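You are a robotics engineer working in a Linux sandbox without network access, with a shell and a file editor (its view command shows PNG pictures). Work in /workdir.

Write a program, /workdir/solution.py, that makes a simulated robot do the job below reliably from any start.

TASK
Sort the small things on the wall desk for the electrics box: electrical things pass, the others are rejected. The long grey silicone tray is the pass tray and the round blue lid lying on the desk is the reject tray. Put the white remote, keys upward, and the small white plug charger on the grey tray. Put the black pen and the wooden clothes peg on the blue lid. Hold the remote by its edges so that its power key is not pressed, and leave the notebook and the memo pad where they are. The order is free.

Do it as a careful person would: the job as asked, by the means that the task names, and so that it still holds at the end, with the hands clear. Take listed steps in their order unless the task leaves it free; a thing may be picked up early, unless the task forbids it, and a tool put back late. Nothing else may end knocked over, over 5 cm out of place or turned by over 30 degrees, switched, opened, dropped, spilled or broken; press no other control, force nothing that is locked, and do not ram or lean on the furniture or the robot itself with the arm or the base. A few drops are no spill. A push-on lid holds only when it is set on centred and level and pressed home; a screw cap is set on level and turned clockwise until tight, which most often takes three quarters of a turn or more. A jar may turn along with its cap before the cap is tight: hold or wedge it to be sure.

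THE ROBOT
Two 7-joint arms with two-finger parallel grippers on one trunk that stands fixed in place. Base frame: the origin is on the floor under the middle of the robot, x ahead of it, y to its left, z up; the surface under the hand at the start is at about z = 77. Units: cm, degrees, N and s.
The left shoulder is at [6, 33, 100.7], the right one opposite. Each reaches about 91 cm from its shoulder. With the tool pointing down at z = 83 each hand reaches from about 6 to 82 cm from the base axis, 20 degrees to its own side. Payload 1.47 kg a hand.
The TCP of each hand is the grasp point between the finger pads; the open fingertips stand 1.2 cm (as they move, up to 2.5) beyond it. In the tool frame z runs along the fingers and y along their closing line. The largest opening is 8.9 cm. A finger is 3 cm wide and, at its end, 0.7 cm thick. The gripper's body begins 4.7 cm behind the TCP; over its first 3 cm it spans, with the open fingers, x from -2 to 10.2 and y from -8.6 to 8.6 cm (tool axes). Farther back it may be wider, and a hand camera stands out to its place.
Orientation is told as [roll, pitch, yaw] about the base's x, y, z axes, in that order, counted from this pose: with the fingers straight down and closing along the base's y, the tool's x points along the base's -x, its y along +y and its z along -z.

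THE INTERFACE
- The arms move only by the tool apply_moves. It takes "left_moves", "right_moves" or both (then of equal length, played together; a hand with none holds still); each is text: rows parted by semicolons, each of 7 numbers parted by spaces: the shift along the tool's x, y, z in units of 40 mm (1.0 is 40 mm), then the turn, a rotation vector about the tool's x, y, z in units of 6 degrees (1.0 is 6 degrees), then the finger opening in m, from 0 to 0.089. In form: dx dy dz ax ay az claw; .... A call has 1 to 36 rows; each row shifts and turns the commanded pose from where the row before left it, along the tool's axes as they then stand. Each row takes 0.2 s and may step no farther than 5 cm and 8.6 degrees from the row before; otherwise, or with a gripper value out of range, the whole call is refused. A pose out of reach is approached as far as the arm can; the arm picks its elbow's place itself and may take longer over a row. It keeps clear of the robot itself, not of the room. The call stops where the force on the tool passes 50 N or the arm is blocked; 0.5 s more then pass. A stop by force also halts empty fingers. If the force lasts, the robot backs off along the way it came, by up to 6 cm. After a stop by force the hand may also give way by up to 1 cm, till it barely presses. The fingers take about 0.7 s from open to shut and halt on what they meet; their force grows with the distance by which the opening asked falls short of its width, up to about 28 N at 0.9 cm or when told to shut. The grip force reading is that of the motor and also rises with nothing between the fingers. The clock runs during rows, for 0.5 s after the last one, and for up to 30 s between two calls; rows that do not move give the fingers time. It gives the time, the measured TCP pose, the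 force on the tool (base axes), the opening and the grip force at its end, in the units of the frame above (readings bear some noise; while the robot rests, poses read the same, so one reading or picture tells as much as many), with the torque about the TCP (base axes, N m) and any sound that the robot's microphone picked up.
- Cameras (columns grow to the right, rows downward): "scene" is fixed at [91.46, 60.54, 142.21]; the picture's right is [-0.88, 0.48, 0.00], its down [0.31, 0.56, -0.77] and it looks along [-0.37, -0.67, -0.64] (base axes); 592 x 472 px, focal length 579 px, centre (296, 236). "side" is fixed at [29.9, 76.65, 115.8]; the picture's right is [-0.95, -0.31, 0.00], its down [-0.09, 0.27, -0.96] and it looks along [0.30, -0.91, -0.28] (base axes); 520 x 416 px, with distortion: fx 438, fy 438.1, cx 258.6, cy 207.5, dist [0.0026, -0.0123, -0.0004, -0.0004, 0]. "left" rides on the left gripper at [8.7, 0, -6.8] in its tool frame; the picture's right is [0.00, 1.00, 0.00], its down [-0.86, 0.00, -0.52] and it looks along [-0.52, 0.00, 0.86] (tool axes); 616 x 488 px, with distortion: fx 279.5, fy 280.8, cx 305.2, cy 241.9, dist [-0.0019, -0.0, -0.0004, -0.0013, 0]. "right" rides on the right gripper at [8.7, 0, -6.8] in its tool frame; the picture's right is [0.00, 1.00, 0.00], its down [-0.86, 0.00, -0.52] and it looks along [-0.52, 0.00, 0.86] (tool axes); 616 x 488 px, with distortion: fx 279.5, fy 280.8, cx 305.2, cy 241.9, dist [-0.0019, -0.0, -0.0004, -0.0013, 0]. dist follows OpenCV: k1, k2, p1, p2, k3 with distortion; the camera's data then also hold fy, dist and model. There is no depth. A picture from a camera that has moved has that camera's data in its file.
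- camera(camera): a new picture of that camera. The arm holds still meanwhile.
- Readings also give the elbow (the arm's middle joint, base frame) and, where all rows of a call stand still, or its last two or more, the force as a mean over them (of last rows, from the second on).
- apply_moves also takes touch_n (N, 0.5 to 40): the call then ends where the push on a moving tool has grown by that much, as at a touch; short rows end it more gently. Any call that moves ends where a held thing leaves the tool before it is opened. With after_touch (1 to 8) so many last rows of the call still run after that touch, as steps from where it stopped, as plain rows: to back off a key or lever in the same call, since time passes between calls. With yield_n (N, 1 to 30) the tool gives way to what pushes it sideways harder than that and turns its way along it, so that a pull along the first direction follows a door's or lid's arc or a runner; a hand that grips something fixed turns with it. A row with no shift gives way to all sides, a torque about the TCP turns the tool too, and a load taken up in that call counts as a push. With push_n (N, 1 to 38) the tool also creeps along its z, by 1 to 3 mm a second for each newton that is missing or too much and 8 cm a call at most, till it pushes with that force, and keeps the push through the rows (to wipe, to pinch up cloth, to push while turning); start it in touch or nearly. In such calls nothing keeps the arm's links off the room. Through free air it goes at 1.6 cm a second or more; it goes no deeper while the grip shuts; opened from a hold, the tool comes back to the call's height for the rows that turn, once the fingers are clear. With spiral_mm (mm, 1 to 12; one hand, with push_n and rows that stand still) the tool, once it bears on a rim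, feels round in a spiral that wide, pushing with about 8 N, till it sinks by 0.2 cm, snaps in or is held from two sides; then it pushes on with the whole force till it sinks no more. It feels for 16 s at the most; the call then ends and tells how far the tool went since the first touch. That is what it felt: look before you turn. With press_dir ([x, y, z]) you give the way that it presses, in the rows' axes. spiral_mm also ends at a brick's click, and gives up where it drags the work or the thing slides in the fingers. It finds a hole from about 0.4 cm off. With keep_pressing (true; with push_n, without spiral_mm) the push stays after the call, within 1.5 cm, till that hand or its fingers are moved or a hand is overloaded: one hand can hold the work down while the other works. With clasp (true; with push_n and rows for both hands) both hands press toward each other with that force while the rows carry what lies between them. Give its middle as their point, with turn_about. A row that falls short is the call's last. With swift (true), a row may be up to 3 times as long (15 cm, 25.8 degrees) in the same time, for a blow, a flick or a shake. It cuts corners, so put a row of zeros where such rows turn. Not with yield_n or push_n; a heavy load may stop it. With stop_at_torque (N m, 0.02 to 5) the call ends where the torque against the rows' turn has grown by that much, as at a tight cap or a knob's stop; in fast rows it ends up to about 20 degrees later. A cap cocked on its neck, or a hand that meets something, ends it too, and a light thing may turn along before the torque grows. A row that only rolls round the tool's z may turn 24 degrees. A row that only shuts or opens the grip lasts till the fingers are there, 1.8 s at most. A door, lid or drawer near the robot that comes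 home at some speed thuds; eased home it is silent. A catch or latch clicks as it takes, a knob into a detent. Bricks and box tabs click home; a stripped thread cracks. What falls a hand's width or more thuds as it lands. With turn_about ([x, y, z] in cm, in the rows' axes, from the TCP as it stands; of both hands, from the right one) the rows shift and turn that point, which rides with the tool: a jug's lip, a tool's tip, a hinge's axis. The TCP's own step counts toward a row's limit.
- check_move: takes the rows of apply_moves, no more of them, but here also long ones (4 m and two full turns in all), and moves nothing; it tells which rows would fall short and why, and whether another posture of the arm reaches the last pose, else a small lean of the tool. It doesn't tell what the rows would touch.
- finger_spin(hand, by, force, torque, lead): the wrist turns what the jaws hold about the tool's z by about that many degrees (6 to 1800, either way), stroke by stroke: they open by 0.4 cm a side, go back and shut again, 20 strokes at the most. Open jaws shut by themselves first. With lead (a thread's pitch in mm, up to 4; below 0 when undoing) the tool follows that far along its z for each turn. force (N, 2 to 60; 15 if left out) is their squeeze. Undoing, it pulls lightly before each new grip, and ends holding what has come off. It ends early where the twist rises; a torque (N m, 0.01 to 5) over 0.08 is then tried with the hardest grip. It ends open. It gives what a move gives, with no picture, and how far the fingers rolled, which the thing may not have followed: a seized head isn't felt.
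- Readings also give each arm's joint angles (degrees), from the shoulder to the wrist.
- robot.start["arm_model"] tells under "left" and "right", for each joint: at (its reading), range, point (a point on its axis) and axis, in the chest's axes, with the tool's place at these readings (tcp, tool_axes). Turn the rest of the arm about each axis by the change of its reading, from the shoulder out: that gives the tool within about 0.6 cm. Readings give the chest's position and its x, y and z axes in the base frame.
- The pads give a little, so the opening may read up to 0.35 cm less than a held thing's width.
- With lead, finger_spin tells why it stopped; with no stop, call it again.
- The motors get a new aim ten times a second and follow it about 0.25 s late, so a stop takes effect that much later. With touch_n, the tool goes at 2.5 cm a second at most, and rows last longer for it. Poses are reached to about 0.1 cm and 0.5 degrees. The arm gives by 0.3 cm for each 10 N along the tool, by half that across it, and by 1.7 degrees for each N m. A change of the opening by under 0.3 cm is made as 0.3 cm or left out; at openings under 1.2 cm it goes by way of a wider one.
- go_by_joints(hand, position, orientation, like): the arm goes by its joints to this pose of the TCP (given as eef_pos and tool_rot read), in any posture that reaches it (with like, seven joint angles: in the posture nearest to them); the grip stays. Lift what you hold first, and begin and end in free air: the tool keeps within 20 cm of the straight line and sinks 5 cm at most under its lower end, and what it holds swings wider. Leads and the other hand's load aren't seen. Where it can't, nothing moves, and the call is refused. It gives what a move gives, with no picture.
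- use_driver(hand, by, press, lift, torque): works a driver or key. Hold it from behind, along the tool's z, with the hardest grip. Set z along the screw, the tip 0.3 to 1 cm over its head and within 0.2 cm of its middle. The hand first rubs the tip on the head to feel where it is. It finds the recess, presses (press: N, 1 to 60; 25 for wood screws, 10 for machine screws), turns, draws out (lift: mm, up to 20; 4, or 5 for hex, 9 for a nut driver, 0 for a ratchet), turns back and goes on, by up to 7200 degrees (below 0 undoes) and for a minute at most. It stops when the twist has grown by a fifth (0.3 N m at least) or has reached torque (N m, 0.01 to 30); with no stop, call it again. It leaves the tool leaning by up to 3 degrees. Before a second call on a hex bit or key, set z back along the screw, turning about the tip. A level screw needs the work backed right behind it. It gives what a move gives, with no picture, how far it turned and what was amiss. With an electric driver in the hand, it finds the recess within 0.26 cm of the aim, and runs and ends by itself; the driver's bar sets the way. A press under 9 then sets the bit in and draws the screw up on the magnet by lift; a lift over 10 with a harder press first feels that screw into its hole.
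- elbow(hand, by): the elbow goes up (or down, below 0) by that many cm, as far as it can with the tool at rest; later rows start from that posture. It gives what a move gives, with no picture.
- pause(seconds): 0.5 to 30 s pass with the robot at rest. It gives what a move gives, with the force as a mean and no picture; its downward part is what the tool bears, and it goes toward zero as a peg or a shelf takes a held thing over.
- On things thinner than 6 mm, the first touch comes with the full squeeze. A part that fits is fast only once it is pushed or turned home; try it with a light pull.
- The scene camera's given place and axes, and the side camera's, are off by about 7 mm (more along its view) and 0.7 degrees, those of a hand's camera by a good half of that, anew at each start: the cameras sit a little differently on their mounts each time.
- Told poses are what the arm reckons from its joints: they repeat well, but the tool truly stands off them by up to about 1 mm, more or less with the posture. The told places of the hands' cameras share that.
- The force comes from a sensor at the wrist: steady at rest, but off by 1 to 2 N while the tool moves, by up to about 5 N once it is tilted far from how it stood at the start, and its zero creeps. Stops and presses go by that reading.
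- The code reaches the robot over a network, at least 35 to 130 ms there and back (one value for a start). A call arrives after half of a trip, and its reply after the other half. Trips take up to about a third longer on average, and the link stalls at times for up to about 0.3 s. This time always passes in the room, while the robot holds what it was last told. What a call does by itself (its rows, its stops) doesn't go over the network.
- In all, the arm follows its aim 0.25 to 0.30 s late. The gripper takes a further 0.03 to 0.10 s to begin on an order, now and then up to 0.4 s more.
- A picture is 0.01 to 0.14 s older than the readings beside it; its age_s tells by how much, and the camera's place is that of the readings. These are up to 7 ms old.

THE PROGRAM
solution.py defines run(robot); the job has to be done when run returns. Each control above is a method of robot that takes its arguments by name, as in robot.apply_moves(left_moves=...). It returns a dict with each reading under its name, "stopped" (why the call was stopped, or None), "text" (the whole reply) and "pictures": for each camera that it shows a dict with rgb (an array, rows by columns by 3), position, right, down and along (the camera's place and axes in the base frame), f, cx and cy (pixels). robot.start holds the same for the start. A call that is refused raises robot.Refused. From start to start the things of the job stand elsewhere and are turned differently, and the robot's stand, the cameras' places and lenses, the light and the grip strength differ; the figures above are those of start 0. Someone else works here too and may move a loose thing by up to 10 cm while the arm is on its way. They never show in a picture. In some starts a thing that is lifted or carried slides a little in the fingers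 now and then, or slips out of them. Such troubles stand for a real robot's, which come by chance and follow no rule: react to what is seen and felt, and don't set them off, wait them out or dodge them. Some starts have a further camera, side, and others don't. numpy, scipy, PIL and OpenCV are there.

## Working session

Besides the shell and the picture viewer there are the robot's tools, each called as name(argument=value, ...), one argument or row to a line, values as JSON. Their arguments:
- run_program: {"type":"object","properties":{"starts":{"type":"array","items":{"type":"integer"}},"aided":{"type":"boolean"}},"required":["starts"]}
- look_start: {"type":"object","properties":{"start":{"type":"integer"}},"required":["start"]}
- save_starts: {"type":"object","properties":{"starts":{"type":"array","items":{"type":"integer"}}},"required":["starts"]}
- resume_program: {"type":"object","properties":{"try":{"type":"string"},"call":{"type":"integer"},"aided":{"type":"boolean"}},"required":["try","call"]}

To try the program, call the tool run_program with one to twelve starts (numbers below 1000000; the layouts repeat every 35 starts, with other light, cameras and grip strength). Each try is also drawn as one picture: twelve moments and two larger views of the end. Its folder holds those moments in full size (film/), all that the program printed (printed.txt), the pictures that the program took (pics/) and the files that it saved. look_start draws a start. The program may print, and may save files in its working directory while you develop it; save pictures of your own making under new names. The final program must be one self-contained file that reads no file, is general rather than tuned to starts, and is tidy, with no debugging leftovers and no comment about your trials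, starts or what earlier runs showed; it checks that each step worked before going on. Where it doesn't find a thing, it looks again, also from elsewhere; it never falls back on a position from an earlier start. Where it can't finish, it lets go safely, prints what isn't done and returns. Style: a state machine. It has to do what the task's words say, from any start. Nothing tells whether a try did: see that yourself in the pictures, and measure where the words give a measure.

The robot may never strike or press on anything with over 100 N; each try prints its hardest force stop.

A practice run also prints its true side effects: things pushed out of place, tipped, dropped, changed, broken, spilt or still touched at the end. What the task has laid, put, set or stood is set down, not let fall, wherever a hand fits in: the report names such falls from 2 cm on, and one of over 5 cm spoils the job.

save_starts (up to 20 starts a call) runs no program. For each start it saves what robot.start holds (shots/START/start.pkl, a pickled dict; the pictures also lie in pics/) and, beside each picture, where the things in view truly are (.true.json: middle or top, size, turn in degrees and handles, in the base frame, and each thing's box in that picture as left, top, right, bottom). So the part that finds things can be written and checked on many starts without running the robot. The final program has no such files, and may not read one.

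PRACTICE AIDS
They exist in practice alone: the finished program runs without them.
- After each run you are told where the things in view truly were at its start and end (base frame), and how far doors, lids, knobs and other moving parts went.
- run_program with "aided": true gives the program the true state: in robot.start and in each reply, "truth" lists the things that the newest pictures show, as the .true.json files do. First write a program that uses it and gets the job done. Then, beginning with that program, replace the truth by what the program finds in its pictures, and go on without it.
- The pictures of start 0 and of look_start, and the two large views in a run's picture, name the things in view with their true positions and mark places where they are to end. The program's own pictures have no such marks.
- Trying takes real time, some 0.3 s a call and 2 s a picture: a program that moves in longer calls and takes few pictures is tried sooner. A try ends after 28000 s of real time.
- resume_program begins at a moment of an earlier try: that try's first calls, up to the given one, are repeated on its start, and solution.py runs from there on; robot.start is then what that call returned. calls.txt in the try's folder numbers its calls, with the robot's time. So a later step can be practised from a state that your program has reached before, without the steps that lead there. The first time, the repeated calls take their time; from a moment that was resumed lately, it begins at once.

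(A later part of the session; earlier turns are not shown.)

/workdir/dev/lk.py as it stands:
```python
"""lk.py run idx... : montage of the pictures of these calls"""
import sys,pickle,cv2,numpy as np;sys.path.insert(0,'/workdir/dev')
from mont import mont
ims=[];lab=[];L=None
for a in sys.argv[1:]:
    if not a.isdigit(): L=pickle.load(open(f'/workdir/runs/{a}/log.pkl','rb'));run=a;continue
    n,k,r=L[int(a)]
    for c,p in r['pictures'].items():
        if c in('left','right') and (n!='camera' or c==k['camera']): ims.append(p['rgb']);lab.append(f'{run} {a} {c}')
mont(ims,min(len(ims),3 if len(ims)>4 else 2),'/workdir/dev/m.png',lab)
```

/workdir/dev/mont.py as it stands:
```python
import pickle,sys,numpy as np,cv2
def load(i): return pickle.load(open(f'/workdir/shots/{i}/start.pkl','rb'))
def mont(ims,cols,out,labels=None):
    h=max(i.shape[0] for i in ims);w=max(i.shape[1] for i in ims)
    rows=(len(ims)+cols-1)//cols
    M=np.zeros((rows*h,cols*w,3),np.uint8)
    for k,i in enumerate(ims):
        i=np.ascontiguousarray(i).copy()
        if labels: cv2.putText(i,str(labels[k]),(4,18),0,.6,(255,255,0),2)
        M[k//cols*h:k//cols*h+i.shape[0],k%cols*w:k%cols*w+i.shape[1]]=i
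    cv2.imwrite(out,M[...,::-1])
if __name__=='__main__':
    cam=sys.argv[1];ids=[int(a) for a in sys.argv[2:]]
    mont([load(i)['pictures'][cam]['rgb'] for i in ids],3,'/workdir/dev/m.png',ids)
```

```bash
cd /workdir && sed -n 36,48p runs/013_start35/dbg.txt | cut -c1-220; echo; sed -n 112,140p runs/013_start35/dbg.txt | cut -c1-220; echo; sed -n 200,222p runs/013_start37/dbg.txt | cut -c1-220; echo;  sed -n 216,262p runs/013_start39/dbg.txt | cut -c1-220
```

```text
APPROACH
   . 22 50.6 right 4 [66.21, 4.29, 86.93] [-0.2, 9.9, -146.4] F [0.0, -0.3, -0.4] gap 2.81 q [21, 47, 17, 68, -15, 56, 5] e [29, -23, 117] 
  look 23 right lid=(0.1 0.4 0) notebook=(0.4 -0.1 -1) remote(0.0 -0.1 -0) pen(0.6 0.5 -1) | sought | cpu 0.4
  plan pen  right [66.6, 4.5, 80.9, 32.5, 5.0, 0.0] open 2.8 w 1.0 foot 78.2 cost 0.1 spot [71.3, -9.9, 77.9, 30.0] cpu 0.8
GRASP
   . 24 53.6 right 6 [66.55, 4.43, 82.6] [0.1, 5.0, -147.8] F [-0.2, -0.1, -0.6] gap 2.81 q [23, 56, 16, 59, -15, 62, 6] e [30, -21, 113] 
  look 25 right pen(-0.2 0.5 0) | sought | cpu 0.1
PRINT Trouble in GRASP: the pen is not where it was
RECOVER
   . 26 55.1 right 4 [66.22, 4.22, 87.02] [0.1, 5.4, -147.8] F [-0.2, -0.3, -0.2] gap 2.81 q [23, 52, 16, 58, -14, 66, 6] e [30, -21, 115] 
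  look 27 right lid=(0.1 0.4 0) notebook=(0.4 -0.1 -1) remote(-0.4 -0.1 -0) pen(0.7 0.5 -0) | sought | cpu 0.3
SURVEY
CHOOSE

   . 68 121.7 right 4 [70.29, -8.35, 82.46] [-0.1, -19.8, -58.5] F [-0.5, -0.1, -0.4] gap 0.0 q [16, 54, 19, 64, -38, 68, -78] e [31, -24, 114] 
PRINT forced drop peg 9 11 [70.1 -8.1]
PRINT Trouble in CARRY: forced drop
RECOVER
   . 69 122.7 right 2 [70.21, -8.3, 84.46] [0.0, -19.7, -58.6] F [-0.5, -0.5, -0.8] gap 0.0 q [16, 52, 20, 63, -38, 70, -79] e [31, -24, 115] 
   . 70 124.7 right 4 [70.32, -8.35, 84.59] [0.0, -19.7, -58.6] F [-0.7, -0.2, -0.6] gap 8.89 q [16, 52, 20, 63, -38, 70, -79] e [31, -24, 115] 
   . 71 125.8 right 3 [69.8, -7.57, 87.0] [0.0, -19.7, -58.5] F [-0.5, -0.4, -0.2] gap 8.89 q [17, 51, 20, 62, -37, 73, -79] e [30, -24, 115] 
  look 72 right lid(0.1 -0.0 0) pen(-0.1 -0.1 -2) peg(-0.1 -0.0 0) | sought | cpu 0.4
SURVEY
CHOOSE
  plan peg  right [70.0, -8.1, 80.0, 119.2, -10.0, 0.0] open 8.9 w 7.2 foot 77.9 cost 3.9 spot [72.7, -13.1, 77.9, 30.0] cpu 0.3
APPROACH
   . 73 128.1 right 5 [69.45, -7.21, 85.84] [-0.1, -10.2, -60.9] F [-0.8, -0.2, -0.3] gap 8.89 q [13, 52, 23, 60, -30, 72, -82] e [31, -25, 115] 
  look 74 right lid(0.1 -0.0 0) pen(-0.1 -0.0 -0) peg(-0.0 0.1 0) | sought | cpu 0.2
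  plan peg  right [70.0, -8.1, 80.0, 119.1, -10.0, 0.0] open 8.9 w 7.2 foot 77.9 cost 3.9 spot [69.3, -7.1, 77.9, 30.0] cpu 0.2
GRASP
   . 75 130.3 right 5 [69.83, -7.84, 81.79] [-0.2, -9.8, -60.9] F [-0.3, 0.1, -0.5] gap 8.89 q [12, 55, 23, 62, -31, 68, -81] e [32, -26, 113] 
  look 76 right peg(-0.0 0.0 -0) | sought | cpu 0.2
   . 77 134.8 right 35 [70.03, -8.05, 79.84] [0.2, -10.3, -60.9] F [-0.5, -0.3, 0.5] gap 8.89 q [12, 56, 22, 63, -32, 65, -81] e [32, -26, 113] STOP stopped in row 19 (right hand): the force on the tool changed by as muc
PRINT Trouble in GRASP: the fingers did not come down beside the peg
RECOVER
   . 78 136.4 right 5 [69.43, -7.11, 85.75] [0.1, -10.2, -60.9] F [-0.6, -0.1, -0.5] gap 8.89 q [13, 52, 23, 61, -30, 72, -82] e [31, -25, 115] 
  look 79 right lid(0.1 -0.0 0) pen(-0.1 -0.0 -1) peg(-0.0 0.1 0) | sought | cpu 0.3
SURVEY
CHOOSE
  plan peg  right [70.4, -7.1, 81.0, 29.4, 0.0, -15.0] open 3.2 w 1.4 foot 77.9 cost 4.4 spot [69.3, -7.1, 77.9, 30.0] cpu 0.3
APPROACH
   . 80 141.2 right 18 [69.58, -5.85, 86.72] [15.1, 0.0, -150.6] F [-0.3, 0.2, -0.6] gap 3.23 q [25, 52, 6, 57, -21, 72, 6] e [30, -22, 115] 
  look 81 right lid(-0.0 -0.2 0) pen(0.1 -0.1 -1) peg(0.1 0.0 1) | sought | cpu 0.3

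RECOVER
   . 126 234.1 left 4 [68.73, 3.46, 83.2] [0.0, 25.0, 118.0] F [0.3, 0.0, -0.2] gap 3.43 q [-13, 51, 46, 89, -28, 34, -27] e [31, 35, 116] 
   . 127 236.2 left 36 [68.76, 3.46, 83.09] [0.0, 25.0, 118.0] F [0.1, -0.1, 0.3] gap 3.43 q [-13, 52, 46, 89, -28, 34, -27] e [31, 35, 116] STOP stopped in row 7 (left hand): the force on the tool changed by as much as 
   . 128 237.8 left 4 [68.76, 3.46, 83.09] [0.0, 25.0, 118.0] F [0.1, 0.1, -0.1] gap 6.05 q [-13, 52, 46, 89, -28, 34, -27] e [31, 35, 116] 
   . 129 239.2 left 4 [67.82, 5.07, 87.05] [0.0, 25.0, 118.1] F [0.1, 0.0, -0.1] gap 6.05 q [-18, 46, 49, 92, -26, 37, -28] e [30, 36, 119] 
  look 130 left lid=(-0.1 0.0 0) notebook=(0.0 -0.1 0) memo(0.1 -0.1 -0) charger(-0.0 0.0 1) pen(-0.1 -0.0 0) peg(0.2 -0.4 1 tilt180) | sought | cpu 0.5
SURVEY
CHOOSE
  plan charger  left [68.9, 3.1, 81.0, -65.6, 15.0, 0.0] open 6.0 w 3.6 foot 78.2 cost 0.4 spot [51.2, -16.6, 77.6, 586.0] cpu 0.4
APPROACH
   . 131 241.9 left 5 [68.25, 4.56, 86.83] [0.1, 14.8, 114.5] F [0.2, 0.0, 0.1] gap 6.05 q [-9, 49, 45, 79, -28, 53, -29] e [31, 33, 117] 
  look 132 left notebook=(0.0 -0.1 0) memo(0.2 -0.1 0) charger(0.0 -0.0 2) pen=(-0.1 -0.0 0) peg(0.2 -0.4 2 tilt180) | sought | cpu 0.7
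  plan charger  left [68.9, 2.9, 80.8, -65.2, 5.0, 0.0] open 6.0 w 3.6 foot 78.2 cost 0.1 spot [51.2, -16.6, 77.6, 586.0] cpu 0.5
GRASP
   . 133 244.9 left 6 [68.78, 3.16, 84.0] [-0.4, 5.0, 114.8] F [0.2, 0.0, 0.0] gap 6.05 q [3, 56, 38, 64, -31, 66, -27] e [33, 28, 114] 
  look 134 left charger MOVED(3.1)(-0.2 0.6 71) BAD | sought | cpu 0.3
PRINT Trouble in GRASP: the charger is not where it was
RECOVER
   . 135 246.7 left 4 [68.7, 3.4, 86.98] [-0.4, 5.1, 114.8] F [0.2, -0.1, -0.2] gap 6.05 q [3, 54, 39, 62, -30, 68, -27] e [32, 28, 115] 
  look 136 left notebook(0.0 0.1 1) memo=(0.2 -0.1 0) charger MOVED(3.2)(0.1 -0.1 2) peg(0.2 -0.4 1 tilt180) | sought | cpu 0.6
SURVEY
CHOOSE
  plan charger  left [68.8, 3.1, 81.1, -64.7, 20.0, 0.0] open 6.0 w 3.6 foot 78.2 cost 2.2 spot [51.2, -16.6, 77.6, 586.0] cpu 1.1

   . 132 248.1 left 14 [62.8, 5.38, 93.57] [0.5, 20.1, 150.1] F [-0.2, -0.1, -0.4] gap 8.89 q [22, 20, 4, 104, 1, 36, -5] e [20, 27, 127] 
  look 133 left lid=(0.1 -0.0 0) notebook(0.1 -0.1 -0) memo(0.0 -0.5 -1) charger MOVED(1.8)(0.0 -0.0 -1) pen(-0.1 -0.1 -0) | sought | cpu 0.5
CHOOSE
  NO PLAN peg (array([ 67.9, -30.9]), 47)
  plan charger  left [68.1, 3.3, 80.9, -104.7, 10.0, 0.0] open 6.0 w 3.6 foot 78.2 cost 1.7 spot [51.1, -16.6, 77.6, 405.2] cpu 1.1
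APPROACH
   . 134 254.0 left 14 [68.37, 4.28, 86.85] [-0.1, 9.8, 75.3] F [0.4, 0.2, 0.1] gap 6.01 q [11, 51, 18, 61, -5, 68, -80] e [31, 26, 115] 
  look 135 left memo=(0.0 -0.5 -1) charger(-0.1 -0.0 -1) | sought | cpu 0.5
  plan charger  left [68.0, 3.1, 80.9, -104.6, 10.0, 0.0] open 6.0 w 3.6 foot 78.2 cost 0.2 spot [51.1, -16.6, 77.6, 405.2] cpu 0.5
GRASP
   . 136 256.6 left 4 [68.11, 3.74, 84.04] [-0.1, 9.7, 75.3] F [0.5, 0.2, -0.1] gap 6.01 q [12, 52, 18, 64, -5, 64, -80] e [31, 26, 115] 
  look 137 left charger* MOVED(3.6)(0.2 0.8 -103) BAD | sought | cpu 0.3
PRINT Trouble in GRASP: the charger is not where it was
RECOVER
   . 138 258.4 left 4 [68.22, 4.2, 87.03] [0.1, 9.9, 75.4] F [0.5, 0.1, -0.1] gap 6.01 q [11, 50, 19, 61, -5, 68, -80] e [31, 26, 116] 
  look 139 left memo(0.0 -0.6 0) charger MOVED(3.6)(-0.2 0.1 -0) | sought | cpu 0.5
SURVEY
CHOOSE
  NO PLAN peg (array([ 67.9, -30.9]), 47)
  plan charger  left [67.9, 2.8, 80.8, -104.4, -5.0, 0.0] open 4.7 w 3.6 foot 78.2 cost 2.6 spot [51.1, -16.6, 77.6, 405.2] cpu 0.9
APPROACH
   . 140 262.1 left 5 [67.79, 2.27, 86.75] [0.2, -5.0, 75.6] F [0.1, -0.1, -0.5] gap 4.69 q [22, 55, 12, 51, -15, 76, -71] e [30, 22, 113] 
  look 141 left charger*(-1.0 -0.2 9) BAD | sought | cpu 0.4
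  plan charger  left [67.8, 2.0, 81.1, -95.1, -5.0, 5.0] open 4.8 w 2.4 foot 78.2 cost 0.4 spot [51.1, -16.6, 77.6, 415.2] cpu 0.4
GRASP
   . 142 265.1 left 7 [67.43, 1.68, 85.46] [-5.4, -4.9, 85.5] F [0.0, -0.6, -0.4] gap 4.69 q [23, 50, 10, 64, -16, 65, -59] e [29, 22, 116] 
  look 143 left charger*(-1.3 -0.3 -171) BAD | sought | cpu 0.2
   . 144 270.4 left 36 [67.74, 1.94, 80.86] [-4.8, -4.9, 85.4] F [-0.4, -0.2, 0.2] gap 4.73 q [23, 53, 9, 65, -16, 61, -59] e [30, 22, 114] STOP stopped in row 22 (left hand): the force on the tool changed by as much as 
   . 145 271.3 left 1 [67.85, 1.96, 81.07] [-4.9, -4.9, 85.5] F [0.1, -0.5, -0.5] gap 4.69 q [23, 53, 9, 64, -16, 61, -59] e [30, 22, 114] 
   . 146 272.9 left 4 [67.85, 1.95, 81.09] [-4.9, -4.9, 85.4] F [-0.1, -0.4, -0.4] gap 3.76 q [23, 53, 9, 64, -16, 61, -59] e [30, 22, 114] 
PRINT Trouble in GRASP: the fingers did not close on the charger
RECOVER
   . 147 274.3 left 4 [67.85, 1.95, 81.09] [-4.9, -4.9, 85.4] F [0.1, -0.2, -0.4] gap 3.76 q [23, 53, 9, 64, -16, 61, -59] e [30, 22, 114] 
   . 148 276.2 left 36 [67.86, 1.94, 81.09] [-4.9, -4.9, 85.4] F [-0.1, -0.4, 0.0] gap 3.76 q [23, 53, 9, 64, -16, 61, -59] e [30, 22, 114] STOP stopped in row 6 (left hand): the force on the tool changed by as much as w
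   . 149 277.8 left 4 [67.86, 1.94, 81.1] [-4.9, -4.9, 85.4] F [0.2, -0.2, -0.5] gap 4.75 q [23, 53, 9, 64, -16, 61, -59] e [30, 22, 114] 
   . 150 279.5 left 5 [67.22, 1.44, 87.09] [-4.9, -4.8, 85.5] F [0.0, -0.4, -0.2] gap 4.75 q [24, 49, 10, 62, -15, 68, -59] e [29, 22, 116] 
  look 151 left notebook=(0.1 -0.1 -0) charger*(-1.2 -0.2 -177) BAD | sought | cpu 0.4
SURVEY
CHOOSE
  NO PLAN peg (array([ 67.9, -30.9]), 47)
  plan charger  right [68.1, 1.9, 81.0, 85.3, 10.0, 0.0] open 4.8 w 2.4 foot 78.2 cost 1.7 spot [51.1, -16.6, 77.6, 585.2] cpu 0.6
APPROACH
   . 152 286.6 left 23 [28.13, 41.19, 105.66] [-0.4, 0.3, 179.5] F [0.3, -0.2, -0.3] gap 8.89 q [-6, -50, -9, 141, -7, 88, -12] e [-13, 32, 124] 
   . 153 291.9 right 23 [68.02, 0.85, 86.97] [0.3, 9.9, -94.7] F [-0.8, -0.9, 0.4] gap 4.8 q [32, 51, -11, 59, 18, 66, -67] e [29, -20, 115] 
  look 154 right lid=(0.1 -0.0 0) memo(0.2 -0.5 0) charger MOVED(1.5)(0.2 -0.1 1) pen=(-0.1 -0.1 -0) | sought | cpu 0.3
  plan charger  right [68.2, 3.3, 80.9, 82.6, 10.0, 0.0] open 6.0 w 3.6 foot 78.2 cost 0.3 spot [51.1, -16.6, 77.6, 405.2] cpu 0.3
GRASP
```

```bash
cd /workdir && python dev/lk.py 013_start37 134 013_start39 137 141 143 151 013_start40 152
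```

```text
(no output)
```

View /workdir/dev/m.png

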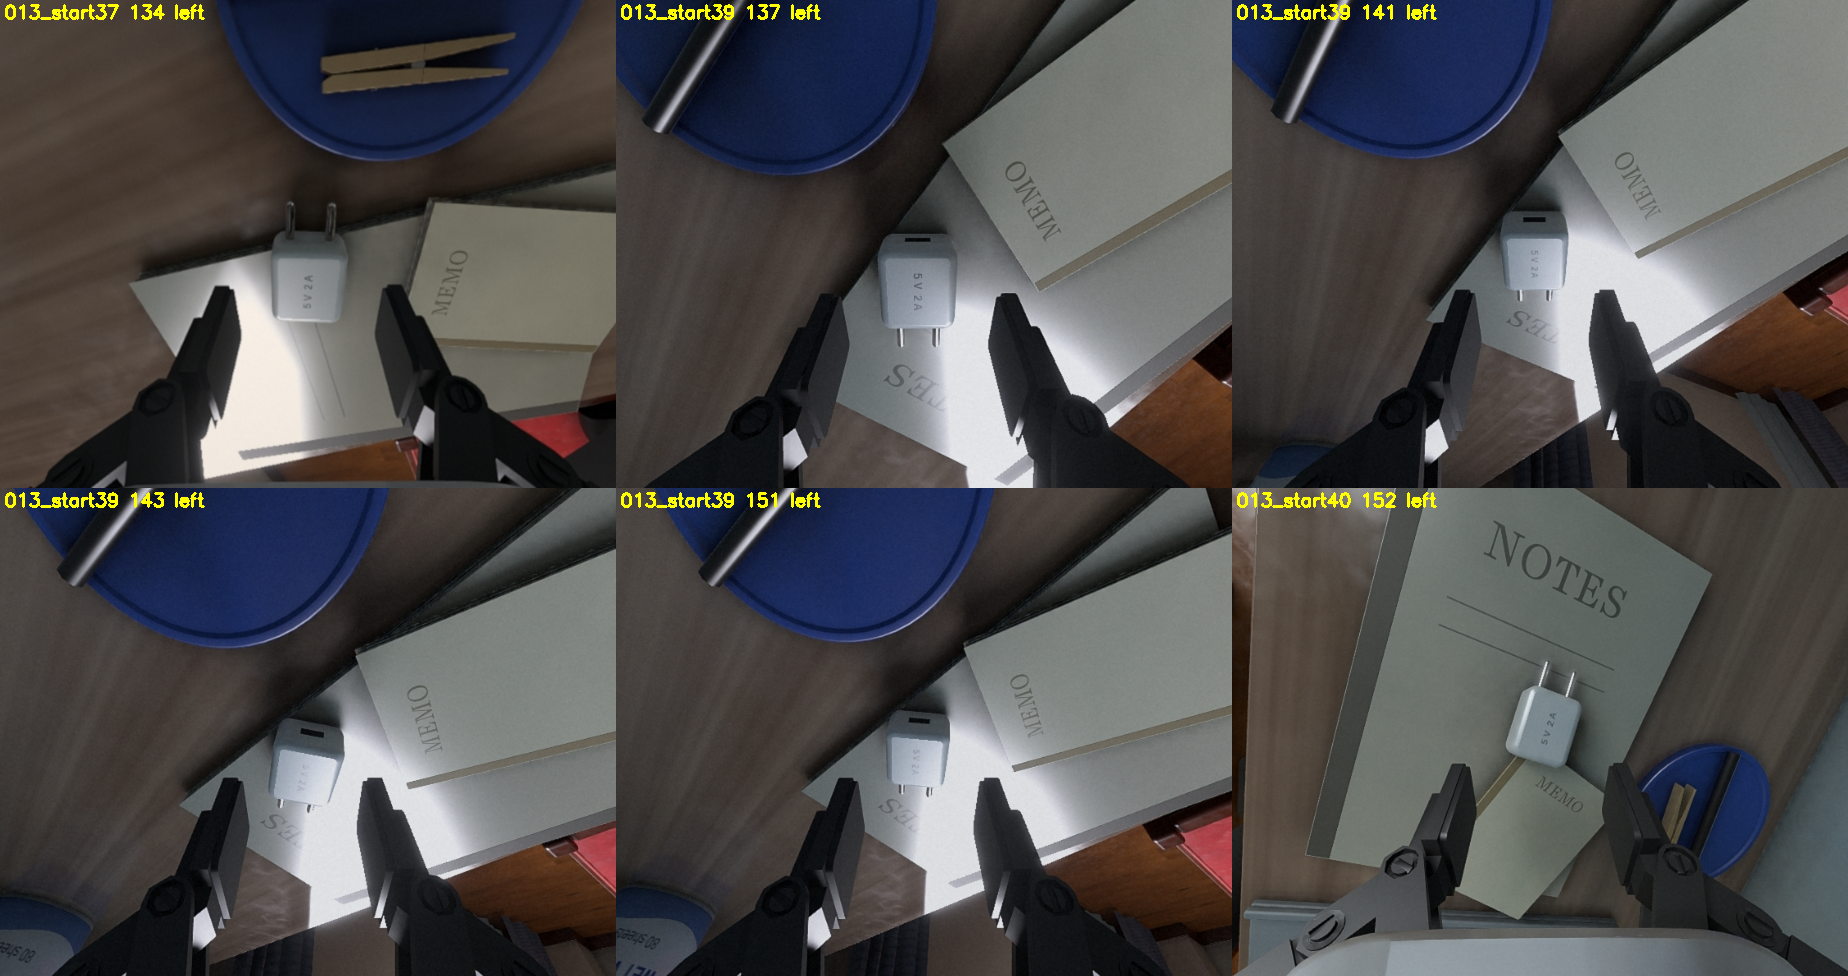

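```bash
cd /workdir/dev && cat moves.py && python moves.py 2>&1 | tail -40; cat dset.py mkset.py pen2.py pen2r.py pen_variants.txt
```

```text
import sys,glob,pickle,numpy as np
for d in sorted(glob.glob('/workdir/runs/'+(sys.argv[1] if len(sys.argv)>1 else '*'))):
    try: L=pickle.load(open(d+'/log.pkl','rb'))
    except Exception: continue
    last={};touched=set();held=False;sh=np.array(L[0][2]['chest position'])+np.array([6,33,0]);tcp=None
    for i,(n,k,r) in enumerate(L):
        if 'left_grip_force' in r:
            for h in('left','right'):
                if r[h+'_grip_force']>5 and last: touched.add(min((n for n in last if n in('pen','clothes peg','plug charger','air conditioner remote')),key=lambda n:np.linalg.norm(last[n][0]-r[h+'_eef_pos'])))
        for t in r.get('truth',[]) or []:
            nm=t['name'];c=np.array(t['centre'])
            if nm in('power key','peg jaw') or 'drawer' in nm: continue
            t.setdefault('yaw',0)
            if nm in last and np.linalg.norm(c-last[nm][0])>2 and nm not in touched:
                print(d[-12:],i,nm,last[nm][0],'->',c,'yaw',last[nm][1],t['yaw'],'horiz from left shoulder %.1f -> %.1f'%(np.linalg.norm((last[nm][0]-sh)[:2]),np.linalg.norm((c-sh)[:2])))
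            last[nm]=[c,t['yaw'],False]
        if held:
            for nm in last: last[nm][2]=True
        held=False
s/005_start6 47 plug charger [91.1 37.6 78.2] -> [99.3 42.2 78.2] yaw 125.0 123.0 horiz from left shoulder 85.2 -> 93.8
s/007_start1 7 air conditioner remote [67.   8.8 79.1] -> [69.  11.1 79.1] yaw -45.0 -45.0 horiz from left shoulder 65.6 -> 66.7
/007_start11 47 plug charger [85.7 44.9 78.2] -> [92.2 44.8 78.2] yaw 2.0 -8.0 horiz from left shoulder 80.6 -> 87.0
s/007_start2 36 air conditioner remote [57.6 11.  79.1] -> [61.4 14.8 79.1] yaw -45.0 -45.0 horiz from left shoulder 56.1 -> 58.3
s/007_start8 47 plug charger [86.5 27.6 78.2] -> [91.7 25.4 78.2] yaw -88.0 -83.0 horiz from left shoulder 80.7 -> 86.0
s/007_start9 8 air conditioner remote [58.1 17.6 79.1] -> [60.5 19.5 79.1] yaw -45.0 -45.0 horiz from left shoulder 54.3 -> 56.1
s/008_start0 56 plug charger [83.9 18.8 78.2] -> [85.2 12.7 78.2] yaw 126.0 131.0 horiz from left shoulder 79.2 -> 81.8
s/009_start1 42 air conditioner remote [67.   8.8 79.1] -> [72.5 10.5 79.1] yaw -45.0 -45.0 horiz from left shoulder 65.6 -> 70.2
s/009_start6 38 air conditioner remote [56.6 26.6 79.1] -> [60.7 29.5 79.1] yaw -45.0 -45.0 horiz from left shoulder 51.0 -> 54.8
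/010_start13 67 plug charger [89.9 27.1 78.2] -> [95.3 32.2 78.2] yaw 44.0 31.0 horiz from left shoulder 84.1 -> 89.3
s/010_start7 53 plug charger [85.4 28.  78.2] -> [79.6 30.5 78.2] yaw -36.0 -34.0 horiz from left shoulder 79.6 -> 73.6
s/010_start8 42 air conditioner remote [57.3 11.3 79.1] -> [62.6 15.6 79.1] yaw -45.0 -45.0 horiz from left shoulder 55.7 -> 59.2
/011_start15 59 plug charger [87.7 37.6 78.2] -> [92.9 34.8 78.2] yaw 53.0 51.0 horiz from left shoulder 81.8 -> 86.9
/011_start16 53 plug charger [87.5 26.1 78.2] -> [92.5 20.8 78.2] yaw 114.0 120.0 horiz from left shoulder 81.8 -> 87.4
/011_start17 57 plug charger [85.8 23.8 78.2] -> [90.3 27.4 78.2] yaw 142.0 126.0 horiz from left shoulder 80.3 -> 84.5
from replay import *
import glob
cv2.setNumThreads(1)
np.set_printoptions(precision=2,suppress=True,linewidth=200)
def items(pat='*',part=None):
    fs=sorted(glob.glob(f'/workdir/dev/set/{pat}.pkl'))
    for f in fs if part is None else fs[part::2]:
        for run,i,kind,vd,T,now,wall in pickle.load(open(f,'rb')):
            v=View.__new__(View);v.__dict__.update(vd);v.logs=v.logs.astype(np.float32)
            room=Room();room.wall=Wall(*wall);room.things={n:Thing(n,SHAPES.get(n,TUB),xy,z,yaw,.4) for n,(xy,z,yaw,tilt) in T.items()}
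            yield run,i,kind,v,room,now,{n:t[3] for n,t in T.items()}
def visible(v,t): return np.isfinite(v.colours(with_z(t.footprint(),t.top))[:,0]).mean()
# caches the looks of logged runs: picture views with the true room
from replay import *
import glob,re,os
cv2.setNumThreads(1)
os.makedirs('set',exist_ok=True)
for d in sorted(glob.glob('/workdir/runs/'+sys.argv[2]))[int(sys.argv[1])::2]:
    run=d.split('/')[-1];st=None;kind={};cur=None;out=[]
    if os.path.exists(f'set/{run}.pkl') or not os.path.exists(d+'/log.pkl'): continue
    if os.path.exists(d+'/dbg.txt'):
      for l in open(d+'/dbg.txt'):
        if re.match(r'[A-Z]+$',l): st=l.strip()
        if l.startswith('  plan'): cur=l.split()[1]
        if l.startswith('  look') and l.split()[1].isdigit(): kind[int(l.split()[1])]=(st,cur)
    for i,h,v,T,now,held,rep,room,sight in setup(run):
        if held or not now: continue
        vd=dict(v.__dict__);vd['logs']=vd['logs'].astype(np.float16)
        out.append((run,i,kind.get(i,(None,None)),vd,{n:(t.xy,t.z,t.yaw,t.error) for n,t in T.items()},list(now),(room.wall.yaw,room.wall.offset)))
    pickle.dump(out,open(f'set/{run}.pkl','wb'))
# pen looks variants: true fits by ground, and best false fits of global searches
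from dset import *
part=int(sys.argv[1]);name='pen'
V=eval(open('/workdir/dev/pen_variants.txt').read())
out=[];n=0
for run,i,kind,v,room,now,tilt in items('*',part):
    if name not in room.things: continue
    t=room.things[name];sight=Sight(room);n+=1
    vis=name in now and visible(v,t)>.9 and v.grain(t.xy)<FINE_ENOUGH
    for k,kw in V.items():
        shape=replace(SHAPES[name],looks=replace(BLACK,**kw));f=Finder(v,room,name,shape)
        if vis and not 60<tilt[name]<120:
            fit=f.fit(np.array([*t.xy,t.z,t.yaw]));e=t.local(fit.thing.xy)
            out.append((k,'TRUE',run,i,fit.outline,fit.faintest,fit.merit,abs(e[0]),abs(e[1]),abs(wrap(fit.thing.yaw-t.yaw,180)),t.z,fit.shown,0,0))
        if n%4==0:
            xy=v.desk_points(room.wall,1.3*f.reach);best={}
            for fit in [f.fit(p) for p in f.seeds(xy[v.grain(xy)<FINE_ENOUGH])]:
                if fit.whole and fit.shown>.7 and np.linalg.norm(fit.thing.xy-t.xy)>7:
                    c='FREE' if sight.plausible(replace(fit,outline=0.),99) else 'BESIDE'
                    if c not in best or fit.merit>best[c].merit: best[c]=fit
            for c,fit in best.items(): out.append((k,c,run,i,fit.outline,fit.faintest,fit.merit,0,0,0,fit.thing.z,fit.shown,*fit.thing.xy))
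pickle.dump(out,open(f'/workdir/dev/pen2_{part}.pkl','wb'))
import pickle,sys,numpy as np
np.set_printoptions(precision=2,suppress=True,linewidth=200)
R=sum((pickle.load(open(f'/workdir/dev/pen2_{p}.pkl','rb')) for p in(0,1)),[])
for k in dict.fromkeys(r[0] for r in R):
    print(k)
    for lab,lo,hi in(('desk',76,77.3),('lid',77.3,78.05),('book',78.05,80)):
        A=np.array([r[4:10] for r in R if r[:2]==(k,'TRUE') and lo<r[10]<hi and r[11]>.7])
        print('   true',lab,len(A),'p5',np.percentile(A[:,:3],5,0),'p25',np.percentile(A[:,:3],25,0),'med',np.median(A[:,:3],0),'err p90',np.percentile(A[:,3:],90,0))
    for c in('FREE','BESIDE'):
        S=[r for r in R if r[:2]==(k,c)];A=np.array([r[4:7] for r in S])
        print('   false',c,len(A),'p90',np.percentile(A,90,0),'p98',np.percentile(A,98,0),'max',A.max(0))
        for r in sorted(S,key=lambda r:-r[6])[:int(sys.argv[1])]: print('        ',r[2:4],np.array(r[4:7]),np.array(r[10:]))
{'old':dict(contrast=(-1.6,-1.4,0),hue=0.),'h3':dict(hue=3.),'h5':dict(hue=5.),'h5 b1.2':dict(hue=5.,contrast=(-1.2,0,0))}
```

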